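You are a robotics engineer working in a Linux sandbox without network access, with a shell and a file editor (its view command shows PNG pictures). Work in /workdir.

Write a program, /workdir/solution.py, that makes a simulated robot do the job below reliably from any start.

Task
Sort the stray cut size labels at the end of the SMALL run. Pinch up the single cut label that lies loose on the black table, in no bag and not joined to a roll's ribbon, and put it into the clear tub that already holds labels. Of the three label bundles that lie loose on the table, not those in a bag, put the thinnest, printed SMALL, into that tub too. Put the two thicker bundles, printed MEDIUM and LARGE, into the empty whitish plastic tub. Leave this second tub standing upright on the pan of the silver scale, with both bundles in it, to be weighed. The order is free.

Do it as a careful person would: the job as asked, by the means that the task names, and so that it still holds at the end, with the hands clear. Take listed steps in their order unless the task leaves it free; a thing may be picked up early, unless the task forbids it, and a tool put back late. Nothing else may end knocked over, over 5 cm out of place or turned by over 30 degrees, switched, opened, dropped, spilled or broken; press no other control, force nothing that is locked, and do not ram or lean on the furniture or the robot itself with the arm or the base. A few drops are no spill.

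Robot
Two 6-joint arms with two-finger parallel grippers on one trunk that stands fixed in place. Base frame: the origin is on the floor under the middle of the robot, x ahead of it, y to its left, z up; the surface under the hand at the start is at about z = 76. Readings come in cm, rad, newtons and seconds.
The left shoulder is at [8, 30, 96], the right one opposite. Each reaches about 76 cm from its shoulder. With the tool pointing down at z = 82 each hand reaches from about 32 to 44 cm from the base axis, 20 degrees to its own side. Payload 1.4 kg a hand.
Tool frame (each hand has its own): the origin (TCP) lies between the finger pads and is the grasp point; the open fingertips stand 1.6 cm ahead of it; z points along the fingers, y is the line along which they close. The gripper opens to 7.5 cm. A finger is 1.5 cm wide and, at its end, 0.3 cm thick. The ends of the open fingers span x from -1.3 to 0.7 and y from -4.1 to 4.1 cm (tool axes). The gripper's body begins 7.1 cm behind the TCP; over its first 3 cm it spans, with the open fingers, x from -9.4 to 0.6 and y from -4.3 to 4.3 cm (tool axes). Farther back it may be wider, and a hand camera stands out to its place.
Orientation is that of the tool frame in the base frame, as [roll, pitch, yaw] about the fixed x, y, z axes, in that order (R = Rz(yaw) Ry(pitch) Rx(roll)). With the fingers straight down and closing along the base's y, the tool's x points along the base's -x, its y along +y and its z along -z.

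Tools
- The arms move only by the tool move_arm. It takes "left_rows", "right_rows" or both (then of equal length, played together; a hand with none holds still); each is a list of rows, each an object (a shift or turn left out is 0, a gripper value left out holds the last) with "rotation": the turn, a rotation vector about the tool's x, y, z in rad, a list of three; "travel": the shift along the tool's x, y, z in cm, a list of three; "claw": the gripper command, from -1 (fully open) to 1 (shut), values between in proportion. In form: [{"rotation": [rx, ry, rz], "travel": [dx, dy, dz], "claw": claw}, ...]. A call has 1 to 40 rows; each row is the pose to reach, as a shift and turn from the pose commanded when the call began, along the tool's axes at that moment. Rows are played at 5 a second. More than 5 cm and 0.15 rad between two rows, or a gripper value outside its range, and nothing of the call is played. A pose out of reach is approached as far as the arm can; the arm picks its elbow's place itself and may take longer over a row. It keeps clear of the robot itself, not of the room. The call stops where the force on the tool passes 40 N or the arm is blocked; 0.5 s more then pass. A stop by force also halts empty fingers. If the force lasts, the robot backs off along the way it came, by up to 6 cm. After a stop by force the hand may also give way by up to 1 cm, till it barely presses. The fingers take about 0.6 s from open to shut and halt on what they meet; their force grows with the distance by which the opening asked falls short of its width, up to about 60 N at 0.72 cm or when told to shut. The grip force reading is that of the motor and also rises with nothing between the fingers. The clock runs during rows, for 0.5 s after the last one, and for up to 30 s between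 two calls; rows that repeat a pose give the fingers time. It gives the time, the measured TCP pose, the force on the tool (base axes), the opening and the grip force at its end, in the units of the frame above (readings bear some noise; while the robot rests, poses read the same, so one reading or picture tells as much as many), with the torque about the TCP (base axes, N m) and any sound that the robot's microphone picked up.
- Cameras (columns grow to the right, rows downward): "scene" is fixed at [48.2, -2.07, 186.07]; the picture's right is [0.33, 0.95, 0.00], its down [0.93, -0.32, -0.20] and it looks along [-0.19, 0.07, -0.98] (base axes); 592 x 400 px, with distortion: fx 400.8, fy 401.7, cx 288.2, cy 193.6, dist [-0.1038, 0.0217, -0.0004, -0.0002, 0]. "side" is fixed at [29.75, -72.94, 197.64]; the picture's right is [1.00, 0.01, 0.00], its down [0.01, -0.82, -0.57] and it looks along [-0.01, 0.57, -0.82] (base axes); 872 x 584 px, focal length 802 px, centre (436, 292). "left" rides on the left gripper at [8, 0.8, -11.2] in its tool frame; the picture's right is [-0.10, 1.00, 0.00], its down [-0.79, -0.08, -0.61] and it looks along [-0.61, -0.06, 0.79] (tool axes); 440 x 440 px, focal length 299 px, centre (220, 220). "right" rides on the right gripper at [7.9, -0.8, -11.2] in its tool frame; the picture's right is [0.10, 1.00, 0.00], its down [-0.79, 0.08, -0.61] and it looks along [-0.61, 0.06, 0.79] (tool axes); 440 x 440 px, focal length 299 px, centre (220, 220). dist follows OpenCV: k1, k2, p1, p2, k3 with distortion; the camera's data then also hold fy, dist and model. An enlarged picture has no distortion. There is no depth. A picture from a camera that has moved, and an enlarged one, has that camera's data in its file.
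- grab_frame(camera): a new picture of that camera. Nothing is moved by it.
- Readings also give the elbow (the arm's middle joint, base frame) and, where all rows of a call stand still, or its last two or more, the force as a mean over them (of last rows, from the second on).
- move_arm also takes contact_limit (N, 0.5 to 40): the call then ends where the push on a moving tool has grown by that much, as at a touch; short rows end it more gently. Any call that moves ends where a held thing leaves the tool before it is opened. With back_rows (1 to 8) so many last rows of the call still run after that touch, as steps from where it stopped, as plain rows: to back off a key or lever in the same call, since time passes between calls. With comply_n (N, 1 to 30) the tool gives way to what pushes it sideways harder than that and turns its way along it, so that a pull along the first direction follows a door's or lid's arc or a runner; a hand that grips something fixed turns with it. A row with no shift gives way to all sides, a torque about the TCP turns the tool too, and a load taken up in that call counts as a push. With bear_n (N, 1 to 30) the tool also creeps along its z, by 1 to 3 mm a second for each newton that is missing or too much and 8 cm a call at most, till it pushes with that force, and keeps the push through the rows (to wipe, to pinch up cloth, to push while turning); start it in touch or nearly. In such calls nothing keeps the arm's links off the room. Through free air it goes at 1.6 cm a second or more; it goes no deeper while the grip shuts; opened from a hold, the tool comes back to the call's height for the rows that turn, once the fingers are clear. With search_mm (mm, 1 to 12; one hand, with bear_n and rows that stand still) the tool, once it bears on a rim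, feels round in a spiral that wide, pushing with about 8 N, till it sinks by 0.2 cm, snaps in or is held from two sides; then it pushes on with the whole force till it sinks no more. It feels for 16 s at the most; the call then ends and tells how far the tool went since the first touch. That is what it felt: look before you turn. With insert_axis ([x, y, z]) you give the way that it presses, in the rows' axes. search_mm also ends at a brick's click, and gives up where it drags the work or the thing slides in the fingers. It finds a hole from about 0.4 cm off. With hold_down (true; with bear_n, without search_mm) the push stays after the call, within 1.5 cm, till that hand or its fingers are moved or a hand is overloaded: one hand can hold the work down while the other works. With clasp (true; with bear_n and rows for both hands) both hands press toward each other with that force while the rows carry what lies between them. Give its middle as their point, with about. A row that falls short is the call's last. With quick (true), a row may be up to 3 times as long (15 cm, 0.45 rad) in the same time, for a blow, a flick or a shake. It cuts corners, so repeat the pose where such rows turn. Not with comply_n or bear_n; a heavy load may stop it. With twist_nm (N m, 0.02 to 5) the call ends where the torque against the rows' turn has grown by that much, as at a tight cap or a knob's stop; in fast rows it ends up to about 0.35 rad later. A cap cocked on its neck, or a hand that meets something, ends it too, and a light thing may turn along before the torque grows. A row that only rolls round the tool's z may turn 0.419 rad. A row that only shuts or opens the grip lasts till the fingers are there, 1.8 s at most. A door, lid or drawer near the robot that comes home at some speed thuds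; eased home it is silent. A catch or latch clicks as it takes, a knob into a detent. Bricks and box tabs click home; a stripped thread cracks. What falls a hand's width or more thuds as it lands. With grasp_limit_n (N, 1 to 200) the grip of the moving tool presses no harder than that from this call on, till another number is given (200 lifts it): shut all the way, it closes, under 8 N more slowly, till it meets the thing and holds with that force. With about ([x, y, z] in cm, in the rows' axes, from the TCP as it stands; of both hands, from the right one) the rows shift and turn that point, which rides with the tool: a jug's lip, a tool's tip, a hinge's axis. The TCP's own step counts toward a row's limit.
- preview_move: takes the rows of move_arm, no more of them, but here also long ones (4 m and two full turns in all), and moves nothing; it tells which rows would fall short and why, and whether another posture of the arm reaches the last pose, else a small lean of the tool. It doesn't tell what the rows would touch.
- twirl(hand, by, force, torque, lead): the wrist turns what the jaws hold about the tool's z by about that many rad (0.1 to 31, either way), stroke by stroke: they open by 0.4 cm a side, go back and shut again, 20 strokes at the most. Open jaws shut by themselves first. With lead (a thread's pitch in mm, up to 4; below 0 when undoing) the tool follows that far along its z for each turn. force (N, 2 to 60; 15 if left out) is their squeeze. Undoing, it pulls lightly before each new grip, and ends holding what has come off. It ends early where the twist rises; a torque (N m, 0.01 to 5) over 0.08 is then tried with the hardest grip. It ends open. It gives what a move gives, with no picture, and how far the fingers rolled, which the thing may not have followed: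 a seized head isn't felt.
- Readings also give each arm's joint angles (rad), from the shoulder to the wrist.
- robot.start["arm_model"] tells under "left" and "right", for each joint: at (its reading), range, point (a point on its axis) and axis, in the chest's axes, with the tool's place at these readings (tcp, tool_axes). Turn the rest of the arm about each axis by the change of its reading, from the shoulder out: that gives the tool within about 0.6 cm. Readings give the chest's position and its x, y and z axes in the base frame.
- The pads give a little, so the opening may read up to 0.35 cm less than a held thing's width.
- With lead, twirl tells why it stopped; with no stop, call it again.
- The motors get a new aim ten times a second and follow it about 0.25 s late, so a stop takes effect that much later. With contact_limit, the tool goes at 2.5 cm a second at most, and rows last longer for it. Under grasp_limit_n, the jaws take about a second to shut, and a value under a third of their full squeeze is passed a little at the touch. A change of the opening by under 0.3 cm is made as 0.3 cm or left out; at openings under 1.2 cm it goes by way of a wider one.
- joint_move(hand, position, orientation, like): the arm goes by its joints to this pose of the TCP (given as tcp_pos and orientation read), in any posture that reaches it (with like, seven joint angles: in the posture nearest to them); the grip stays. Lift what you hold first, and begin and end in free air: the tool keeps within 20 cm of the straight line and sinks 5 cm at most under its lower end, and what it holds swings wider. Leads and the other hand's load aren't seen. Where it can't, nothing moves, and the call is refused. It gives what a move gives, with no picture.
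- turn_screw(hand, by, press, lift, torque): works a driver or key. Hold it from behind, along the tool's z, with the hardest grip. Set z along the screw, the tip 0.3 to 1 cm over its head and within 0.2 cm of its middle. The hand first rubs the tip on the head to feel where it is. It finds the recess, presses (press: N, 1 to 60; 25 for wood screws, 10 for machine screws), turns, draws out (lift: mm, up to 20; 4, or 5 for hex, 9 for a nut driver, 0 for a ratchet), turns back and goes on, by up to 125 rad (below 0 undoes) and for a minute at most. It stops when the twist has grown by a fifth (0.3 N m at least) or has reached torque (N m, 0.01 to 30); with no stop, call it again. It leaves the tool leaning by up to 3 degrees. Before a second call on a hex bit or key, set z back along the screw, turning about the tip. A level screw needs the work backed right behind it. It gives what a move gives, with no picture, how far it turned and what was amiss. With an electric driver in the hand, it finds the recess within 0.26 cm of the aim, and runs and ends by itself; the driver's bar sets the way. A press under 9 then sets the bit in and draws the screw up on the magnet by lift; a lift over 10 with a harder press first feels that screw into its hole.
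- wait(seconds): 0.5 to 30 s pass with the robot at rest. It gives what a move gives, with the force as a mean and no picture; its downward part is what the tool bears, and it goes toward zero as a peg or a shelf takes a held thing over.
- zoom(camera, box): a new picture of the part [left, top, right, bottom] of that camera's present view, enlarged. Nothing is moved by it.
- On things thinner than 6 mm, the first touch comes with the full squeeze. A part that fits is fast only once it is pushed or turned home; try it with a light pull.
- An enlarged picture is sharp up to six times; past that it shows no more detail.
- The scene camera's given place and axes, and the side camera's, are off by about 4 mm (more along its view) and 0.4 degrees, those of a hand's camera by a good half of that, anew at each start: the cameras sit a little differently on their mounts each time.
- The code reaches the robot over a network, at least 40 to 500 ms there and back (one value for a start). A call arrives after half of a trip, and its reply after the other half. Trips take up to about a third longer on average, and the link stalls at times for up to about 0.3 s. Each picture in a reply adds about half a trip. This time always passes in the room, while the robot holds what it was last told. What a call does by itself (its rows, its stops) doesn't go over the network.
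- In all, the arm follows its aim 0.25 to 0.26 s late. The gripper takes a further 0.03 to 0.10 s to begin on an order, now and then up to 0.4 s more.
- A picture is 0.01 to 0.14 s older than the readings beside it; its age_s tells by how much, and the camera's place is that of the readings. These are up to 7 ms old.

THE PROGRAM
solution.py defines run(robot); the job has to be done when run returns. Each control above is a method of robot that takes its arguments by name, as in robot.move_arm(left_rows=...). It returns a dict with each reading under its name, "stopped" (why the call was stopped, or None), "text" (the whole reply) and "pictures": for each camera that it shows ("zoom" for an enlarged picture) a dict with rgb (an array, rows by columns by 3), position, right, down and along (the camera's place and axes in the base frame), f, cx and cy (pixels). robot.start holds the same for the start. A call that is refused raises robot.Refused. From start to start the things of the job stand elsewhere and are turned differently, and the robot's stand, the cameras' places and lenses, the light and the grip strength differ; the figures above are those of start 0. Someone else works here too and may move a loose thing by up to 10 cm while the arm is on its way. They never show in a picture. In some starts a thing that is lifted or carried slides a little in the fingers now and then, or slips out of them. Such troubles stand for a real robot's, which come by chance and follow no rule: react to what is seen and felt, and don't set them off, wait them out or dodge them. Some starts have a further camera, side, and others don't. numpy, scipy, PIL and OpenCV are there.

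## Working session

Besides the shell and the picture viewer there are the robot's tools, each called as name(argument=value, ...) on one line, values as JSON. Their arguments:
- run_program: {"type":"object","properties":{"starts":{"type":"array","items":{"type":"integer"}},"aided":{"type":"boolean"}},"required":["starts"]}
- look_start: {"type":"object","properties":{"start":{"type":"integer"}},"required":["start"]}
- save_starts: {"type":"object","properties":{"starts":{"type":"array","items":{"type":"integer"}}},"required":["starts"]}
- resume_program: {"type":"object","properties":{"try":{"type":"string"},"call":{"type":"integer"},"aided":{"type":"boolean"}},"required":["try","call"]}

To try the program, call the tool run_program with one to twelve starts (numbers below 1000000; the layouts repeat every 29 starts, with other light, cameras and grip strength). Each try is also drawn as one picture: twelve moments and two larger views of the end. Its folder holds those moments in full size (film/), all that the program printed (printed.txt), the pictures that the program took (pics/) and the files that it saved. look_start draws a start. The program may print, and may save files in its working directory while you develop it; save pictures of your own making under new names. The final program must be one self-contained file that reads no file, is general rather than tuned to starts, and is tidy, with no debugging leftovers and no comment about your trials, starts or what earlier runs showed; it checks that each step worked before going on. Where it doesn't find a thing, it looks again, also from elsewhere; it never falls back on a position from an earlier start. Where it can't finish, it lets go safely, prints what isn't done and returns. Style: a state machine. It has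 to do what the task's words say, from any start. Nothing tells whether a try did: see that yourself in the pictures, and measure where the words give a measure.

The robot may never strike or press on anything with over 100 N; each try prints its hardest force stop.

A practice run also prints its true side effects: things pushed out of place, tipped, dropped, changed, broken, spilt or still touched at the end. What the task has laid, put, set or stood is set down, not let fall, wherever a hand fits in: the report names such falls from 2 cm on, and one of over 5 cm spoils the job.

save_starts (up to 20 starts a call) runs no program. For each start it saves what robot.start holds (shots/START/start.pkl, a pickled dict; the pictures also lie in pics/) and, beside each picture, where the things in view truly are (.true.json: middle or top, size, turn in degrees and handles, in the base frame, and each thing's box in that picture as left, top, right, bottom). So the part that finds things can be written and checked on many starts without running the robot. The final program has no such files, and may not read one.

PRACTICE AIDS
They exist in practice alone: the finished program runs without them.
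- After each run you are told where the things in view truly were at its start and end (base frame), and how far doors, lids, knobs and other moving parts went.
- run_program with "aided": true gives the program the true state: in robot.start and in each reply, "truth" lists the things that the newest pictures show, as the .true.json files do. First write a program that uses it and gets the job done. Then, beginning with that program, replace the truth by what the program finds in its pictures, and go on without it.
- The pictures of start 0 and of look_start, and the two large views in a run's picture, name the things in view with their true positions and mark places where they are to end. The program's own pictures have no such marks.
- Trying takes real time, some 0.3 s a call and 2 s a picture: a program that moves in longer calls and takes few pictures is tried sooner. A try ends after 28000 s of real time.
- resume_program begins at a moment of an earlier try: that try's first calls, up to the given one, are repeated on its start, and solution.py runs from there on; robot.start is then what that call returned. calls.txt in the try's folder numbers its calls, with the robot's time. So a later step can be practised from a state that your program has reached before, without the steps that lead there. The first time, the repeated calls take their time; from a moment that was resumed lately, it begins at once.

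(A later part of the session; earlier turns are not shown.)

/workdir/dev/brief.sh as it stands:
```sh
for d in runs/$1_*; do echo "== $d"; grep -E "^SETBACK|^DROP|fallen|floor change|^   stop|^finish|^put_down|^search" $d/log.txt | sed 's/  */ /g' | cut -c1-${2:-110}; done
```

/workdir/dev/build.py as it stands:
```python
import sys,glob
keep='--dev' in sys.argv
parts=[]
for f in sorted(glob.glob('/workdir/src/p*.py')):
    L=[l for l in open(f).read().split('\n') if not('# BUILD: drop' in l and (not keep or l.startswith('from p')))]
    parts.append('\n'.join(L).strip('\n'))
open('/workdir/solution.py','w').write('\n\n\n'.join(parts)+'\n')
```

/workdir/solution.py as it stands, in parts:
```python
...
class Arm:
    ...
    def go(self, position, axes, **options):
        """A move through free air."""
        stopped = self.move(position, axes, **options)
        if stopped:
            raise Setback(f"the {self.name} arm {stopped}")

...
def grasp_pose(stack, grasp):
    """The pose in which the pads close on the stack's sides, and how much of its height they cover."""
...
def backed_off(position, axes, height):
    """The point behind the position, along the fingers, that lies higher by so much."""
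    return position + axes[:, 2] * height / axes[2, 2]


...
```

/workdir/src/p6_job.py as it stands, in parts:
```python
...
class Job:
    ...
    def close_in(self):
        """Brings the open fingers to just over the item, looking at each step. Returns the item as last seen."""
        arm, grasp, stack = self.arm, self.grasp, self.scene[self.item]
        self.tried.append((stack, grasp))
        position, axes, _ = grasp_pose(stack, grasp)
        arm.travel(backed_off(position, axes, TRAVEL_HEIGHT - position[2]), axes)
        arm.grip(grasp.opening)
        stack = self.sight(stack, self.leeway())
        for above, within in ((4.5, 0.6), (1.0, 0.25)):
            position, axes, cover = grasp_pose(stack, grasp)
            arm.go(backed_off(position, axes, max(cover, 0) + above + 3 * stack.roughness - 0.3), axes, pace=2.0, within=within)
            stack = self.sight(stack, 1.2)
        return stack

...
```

```bash
cd /workdir; python3 dev/build.py --dev; sh dev/brief.sh 025 150 | grep -v "held thing" | head -150
```

```text
== runs/025_start51
DROP label 0.28
SETBACK label provoked drop
 fallen label [45.9 -2.4 77.5] 51 [44. -1.8 0.2 0.4 76. ] 4.4 3.5 0.48 24.0
 fallen label [42.3 2.4 77.5] 26 [42.3 3.8 0.8 0.4 76. ] 5.0 3.5 0.24 0.0
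 fallen label [ 39.6 -13.2 77.5] 26 [ 40.9 -13.5 2.5 0.4 76. ] 3.0 3.5 0.5 11.0
 floor change 4
DROP LARGE 0.3
SETBACK LARGE provoked drop
 fallen label [45.9 -2.4 77.5] 51 [43.9 -1.8 0.3 0.4 76. ] 4.4 3.5 0.48 24.0
 fallen label [42.3 2.4 77.5] 27 [42.3 3.8 0.8 0.4 76. ] 5.0 3.5 0.24 0.0
 fallen label [50.7 1.2 77.5] 26 [50.9 1.8 3.1 0.4 76. ] 3.0 3.5 0.39 15.0
 floor change 2
DROP SMALL 0.49
SETBACK SMALL provoked drop
 fallen SMALL [40.5 -2.1 77.5] 44 [40.6 -2.7 0.3 1.6 76. ] 5.6 3.5 0.41 4.0
 fallen label [41.1 -1.8 77.5] 60 [40.9 -2.8 3.4 0.4 76. ] 3.0 3.5 0.54 34.0
 floor change 1
DROP MEDIUM 0.17
SETBACK MEDIUM provoked drop
 fallen SMALL [40.5 -2.1 77.5] 44 [40.6 -2.7 0.3 1.6 76. ] 5.6 3.5 0.41 5.0
 fallen SMALL [ 42.6 -15.9 77.5] 25 [ 43.3 -16.2 0.2 1.6 76. ] 5.6 3.5 0.57 11.0
 fallen label [41.1 -1.8 77.5] 60 [40.9 -2.8 1.8 0.4 76. ] 3.0 3.5 0.56 29.0
 floor change 1
SETBACK label the item is not where it was
 fallen SMALL [40.5 -2.4 77.5] 43 [40.6 -2.7 0.3 1.6 76. ] 5.6 3.5 0.42 4.0
 fallen SMALL [ 42.3 -16.2 77.5] 28 [ 43.2 -16.2 0.2 1.6 76. ] 5.6 3.5 0.58 12.0
 fallen SMALL [52.2 -3.6 77.5] 22 [52.6 -3.5 2.9 1.6 76. ] 5.6 3.5 0.29 9.0
 fallen label [41.1 -1.8 77.5] 59 [40.9 -2.8 1.8 0.4 76. ] 3.0 3.5 0.55 28.0
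SETBACK label the item is not where it was
 fallen SMALL [40.5 -2.4 77.5] 43 [41.1 -1.7 1.9 5.6 76. ] 3.5 1.6 0.56 12.0
 fallen SMALL [ 42.6 -16.2 77.5] 30 [ 43.1 -16.2 0.3 1.6 76. ] 5.6 3.5 0.6 14.0
 fallen label [41.1 -1.8 77.5] 59 [40.7 -2.8 3.4 0.4 76. ] 3.0 3.5 0.54 24.0
 fallen SMALL [40.5 -2.4 77.5] 42 [41.1 -1.7 1.9 5.6 76. ] 3.5 1.6 0.57 10.0
 fallen SMALL [ 42. -16.5 77.5] 35 [ 42.8 -16.3 0.3 1.6 76. ] 5.6 3.5 0.53 17.0
 fallen label [41.1 -1.8 77.5] 59 [40.7 -2.8 3.4 0.4 76. ] 3.0 3.5 0.54 24.0
 floor change 61
 fallen SMALL [40.5 -2.4 77.5] 42 [41.1 -1.7 1.9 5.6 76. ] 3.5 1.6 0.58 10.0
 fallen SMALL [ 41.7 -16.5 77.5] 36 [ 42.8 -16.3 0.3 1.6 76. ] 5.6 3.5 0.55 18.0
 fallen label [41.1 -1.8 77.5] 60 [40.7 -2.8 3.4 0.4 76. ] 3.0 3.5 0.54 24.0
 floor change 69
 fallen SMALL [40.5 -2.4 77.5] 42 [41.1 -1.7 1.9 5.6 76. ] 3.5 1.6 0.58 8.0
 fallen SMALL [ 41.7 -16.5 77.5] 36 [ 42.8 -16.3 0.3 1.6 76. ] 5.6 3.5 0.54 18.0
 fallen label [41.1 -1.8 77.5] 60 [40.7 -2.8 3.4 0.4 76. ] 3.0 3.5 0.54 24.0
 fallen SMALL [40.5 -2.4 77.5] 42 [41.1 -1.7 1.9 5.6 76. ] 3.5 1.6 0.58 9.0
 fallen SMALL [ 41.7 -16.5 77.5] 36 [ 42.8 -16.3 0.3 1.6 76. ] 5.6 3.5 0.55 19.0
 fallen label [41.1 -1.8 77.5] 60 [40.7 -2.8 3.4 0.4 76. ] 3.0 3.5 0.53 24.0
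SETBACK SMALL the grip missed it
 fallen SMALL [ 43.8 -16.5 77.5] 47 [ 42.6 -15.8 0.3 1.6 76. ] 5.6 3.5 0.45 22.0
 fallen SMALL [40.5 -2.1 77.5] 44 [41.2 -1.6 1.8 5.6 76. ] 3.5 1.6 0.59 8.0
 fallen SMALL [60.3 -6.3 77.5] 30 [60.1 -5.9 2. 1.6 76. ] 5.6 3.5 0.36 16.0
 fallen label [41.1 -1.8 77.5] 62 [40.7 -2.7 3.4 0.4 76. ] 3.0 3.5 0.53 31.0
search SMALL 442.9 76
SETBACK SMALL the SMALL cannot be found
 fallen SMALL [ 43.5 -16.2 77.5] 46 [ 42.6 -15.8 0.3 1.6 76. ] 5.6 3.5 0.46 22.0
 fallen SMALL [40.5 -2.1 77.5] 44 [41.2 -1.6 1.8 5.6 76. ] 3.5 1.6 0.59 9.0
 fallen SMALL [60.3 -6. 77.5] 40 [60.4 -5.2 0.6 3.5 76. ] 5.6 1.6 0.4 11.0
 fallen label [41.1 -1.8 77.5] 62 [40.7 -2.8 3.4 0.4 76. ] 3.0 3.5 0.55 27.0
search SMALL 497.1 97
SETBACK SMALL the SMALL cannot be found
 fallen SMALL [ 43.8 -16.5 77.5] 47 [ 42.6 -15.7 0.3 1.6 76. ] 5.6 3.5 0.41 22.0
 fallen SMALL [60.6 -5.7 77.5] 45 [59.8 -4.8 2.1 1.6 76. ] 5.6 3.5 0.41 19.0
 fallen SMALL [40.5 -2.4 77.5] 43 [41.2 -1.7 1.9 5.6 76. ] 3.5 1.6 0.58 10.0
 fallen label [41.1 -1.8 77.5] 61 [40.7 -2.8 3.4 0.4 76. ] 3.0 3.5 0.54 29.0
SETBACK label no hand can get at it
 fallen SMALL [ 43.5 -16.5 77.5] 47 [ 42.6 -15.8 0.3 1.6 76. ] 5.6 3.5 0.44 22.0
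 fallen SMALL [60.6 -5.7 77.5] 45 [59.9 -4.8 2. 1.6 76. ] 5.6 3.5 0.4 19.0
 fallen SMALL [40.5 -2.4 77.5] 43 [41.2 -1.7 1.8 5.6 76. ] 3.5 1.6 0.58 11.0
 fallen label [41.1 -1.8 77.5] 61 [40.7 -2.8 3.4 0.4 76. ] 3.0 3.5 0.53 29.0
SETBACK label no hand can get at it
 fallen SMALL [ 43.5 -16.5 77.5] 47 [ 42.6 -15.8 0.3 1.6 76. ] 5.6 3.5 0.44 21.0
 fallen SMALL [60.6 -5.7 77.5] 45 [59.8 -4.8 2.1 1.6 76. ] 5.6 3.5 0.41 19.0
 fallen SMALL [40.5 -2.4 77.5] 43 [41.2 -1.7 1.9 5.6 76. ] 3.5 1.6 0.58 10.0
 fallen label [41.1 -1.8 77.5] 61 [40.7 -2.8 3.4 0.4 76. ] 3.0 3.5 0.53 28.0
SETBACK label no hand can get at it
 fallen SMALL [ 43.5 -16.5 77.5] 47 [ 42.5 -15.8 0.3 1.6 76. ] 5.6 3.5 0.44 22.0
 fallen SMALL [60.6 -5.7 77.5] 45 [59.8 -4.8 2.1 1.6 76. ] 5.6 3.5 0.4 18.0
 fallen SMALL [40.5 -2.4 77.5] 44 [41.2 -1.7 1.8 5.6 76. ] 3.5 1.6 0.58 12.0
 fallen label [41.1 -1.8 77.5] 61 [40.7 -2.7 3.4 0.4 76. ] 3.0 3.5 0.54 29.0
SETBACK label no hand can get at it
 fallen SMALL [ 43.8 -16.5 77.5] 48 [ 42.6 -15.7 0.3 1.6 76. ] 5.6 3.5 0.41 21.0
 fallen SMALL [60.6 -5.7 77.5] 45 [59.9 -4.8 2.1 1.6 76. ] 5.6 3.5 0.4 18.0
 fallen SMALL [40.5 -2.4 77.5] 43 [41.2 -1.7 1.9 5.6 76. ] 3.5 1.6 0.58 11.0
 fallen label [41.1 -1.8 77.5] 61 [40.7 -2.7 3.4 0.4 76. ] 3.0 3.5 0.53 30.0
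finish label 551.6 145
== runs/025_start52
DROP label 0.11
SETBACK label provoked drop
 floor change 4
DROP LARGE 0.18
SETBACK LARGE provoked drop
 floor change 2
DROP MEDIUM 0.67
SETBACK MEDIUM provoked drop
 fallen MEDIUM [37.5 17.7 77.5] 142 [37.2 17.2 1.7 2.4 76. ] 5.6 3.5 0.86 132.0
 floor change 2
 fallen MEDIUM [37.5 17.7 77.5] 146 [37.2 17.2 1.7 2.4 76. ] 5.6 3.5 0.86 142.0
 floor change 48
DROP SMALL 0.3
SETBACK SMALL provoked drop
 fallen MEDIUM [37.5 17.7 77.5] 146 [37.2 17.2 1.7 2.4 76. ] 5.6 3.5 0.86 139.0
 fallen label [45.6 2.4 77.5] 47 [43.8 2.7 0.2 0.4 76. ] 4.4 3.5 0.59 20.0
 floor change 2
SETBACK label it is still between the fingers
 fallen MEDIUM [ 31.5 -50.1 77.5] 166 [ 31.3 -49.3 1.4 2.4 76. ] 5.6 3.5 0.47 167.0
 fallen MEDIUM [ 35.7 -28.2 77.5] 148 [ 35.7 -27.4 0.6 2.4 76. ] 5.6 3.5 0.75 130.0
 floor change 59
SETBACK MEDIUM the grip missed it
 fallen MEDIUM [ 31.5 -50.1 77.5] 166 [ 31.5 -49.4 1.5 2.4 76. ] 5.6 3.5 0.47 168.0
 fallen MEDIUM [37.5 17.7 77.5] 145 [37.2 17.2 1.7 2.4 76. ] 5.6 3.5 0.87 142.0
 fallen MEDIUM [ 31.5 -50.1 77.5] 165 [ 31.4 -49.3 1.4 2.4 76. ] 5.6 3.5 0.47 166.0
 fallen MEDIUM [37.5 17.7 77.5] 146 [37.2 17.2 1.7 2.4 76. ] 5.6 3.5 0.87 141.0
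 floor change 46
SETBACK MEDIUM the grip missed it
 fallen MEDIUM [ 31.5 -50.1 77.5] 165 [ 31.5 -49.4 1.5 2.4 76. ] 5.6 3.5 0.47 167.0
 fallen MEDIUM [ 36.3 -27.9 77.5] 143 [ 36.3 -27.2 0.6 2.4 76. ] 5.6 3.5 0.77 110.0
SETBACK MEDIUM the grip missed it
 fallen MEDIUM [ 31.5 -50.1 77.5] 166 [ 31.5 -49.4 1.5 2.4 76. ] 5.6 3.5 0.48 168.0
 fallen MEDIUM [38.1 18. 77.5] 142 [37.8 17.6 1.9 2.4 76. ] 5.6 3.5 0.9 146.0
SETBACK MEDIUM the grip missed it
 fallen MEDIUM [ 31.5 -50.1 77.5] 166 [ 31.5 -49.4 1.5 2.4 76. ] 5.6 3.5 0.47 168.0
 fallen MEDIUM [39.6 18.3 77.5] 140 [39.1 18. 2. 2.4 76. ] 5.6 3.5 0.88 141.0
 fallen MEDIUM [ 31.5 -50.1 77.5] 165 [ 31.5 -49.4 1.5 2.4 76. ] 5.6 3.5 0.47 167.0
 fallen MEDIUM [39.6 18.3 77.5] 143 [39.1 18. 2. 2.4 76. ] 5.6 3.5 0.9 142.0
SETBACK MEDIUM the grip missed it
 fallen MEDIUM [ 31.5 -50.1 77.5] 166 [ 31.5 -49.4 1.5 2.4 76. ] 5.6 3.5 0.48 167.0
 fallen MEDIUM [ 36. -27.9 77.5] 136 [ 36.4 -26.9 0.6 2.4 76. ] 5.6 3.5 0.8 95.0
SETBACK MEDIUM the grip missed it
 fallen MEDIUM [ 31.5 -50.1 77.5] 166 [ 31.3 -49.3 1.4 2.4 76. ] 5.6 3.5 0.47 167.0
 fallen MEDIUM [40.2 18.6 77.5] 134 [39.8 18.2 2. 2.4 76. ] 5.6 3.5 0.9 123.0
finish MEDIUM 647.8 92
== runs/025_start54
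DROP label 0.32
SETBACK label provoked drop
 floor change 1
DROP LARGE 0.57
SETBACK LARGE provoked drop
 floor change 1
DROP SMALL 0.21
SETBACK SMALL provoked drop
 floor change 1
 floor change 64
 fallen label [39.9 2.7 77.5] 47 [38. 3. 0.3 0.4 76. ] 3.8 3.5 0.62 21.0
 floor change 40
 stop right [37. 5.2 79.6] [1.0, 0.3, 3.8] 7.01 stopped in row 3 (right hand): the arm was blocked (hand on something outside); the commanded pose is 
SETBACK label the right arm stopped in row 3 (right hand): the arm was blocked (hand on something outside); the commanded pose is now the measured one
 fallen label [39.9 2.7 77.5] 48 [37.8 3. 0.3 0.4 76. ] 3.8 3.5 0.56 24.0
DROP MEDIUM 0.25
SETBACK MEDIUM provoked drop
 fallen label [39.9 2.7 77.5] 48 [37.8 3. 0.3 0.4 76. ] 3.8 3.5 0.55 23.0
```

```bash
cd /workdir; python3 - <<'E'
import re
p='src/p6_job.py'; s=open(p).read()
s=s.replace("""        for above, within in ((4.5, 0.6), (1.0, 0.25)):
            position, axes, cover = grasp_pose(stack, grasp)
            arm.go(backed_off(position, axes, max(cover, 0) + above + 3 * stack.roughness - 0.3), axes, pace=2.0, within=within)
""","""        for above, within in ((4.3, 0.6), (0.75, 0.25)):
            position, axes, cover = grasp_pose(stack, grasp)
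            hover = max(cover, 0) + above + 2.5 * stack.roughness
            arm.go(backed_off(position, axes, hover), axes, pace=2.0, within=within)
""")
open(p,'w').write(s)
E
python3 dev/build.py --dev; tail -5 solution.py; python3 -c "import solution"
```

```text
            print("Done.")


def run(robot):
    Job(robot).run()
```

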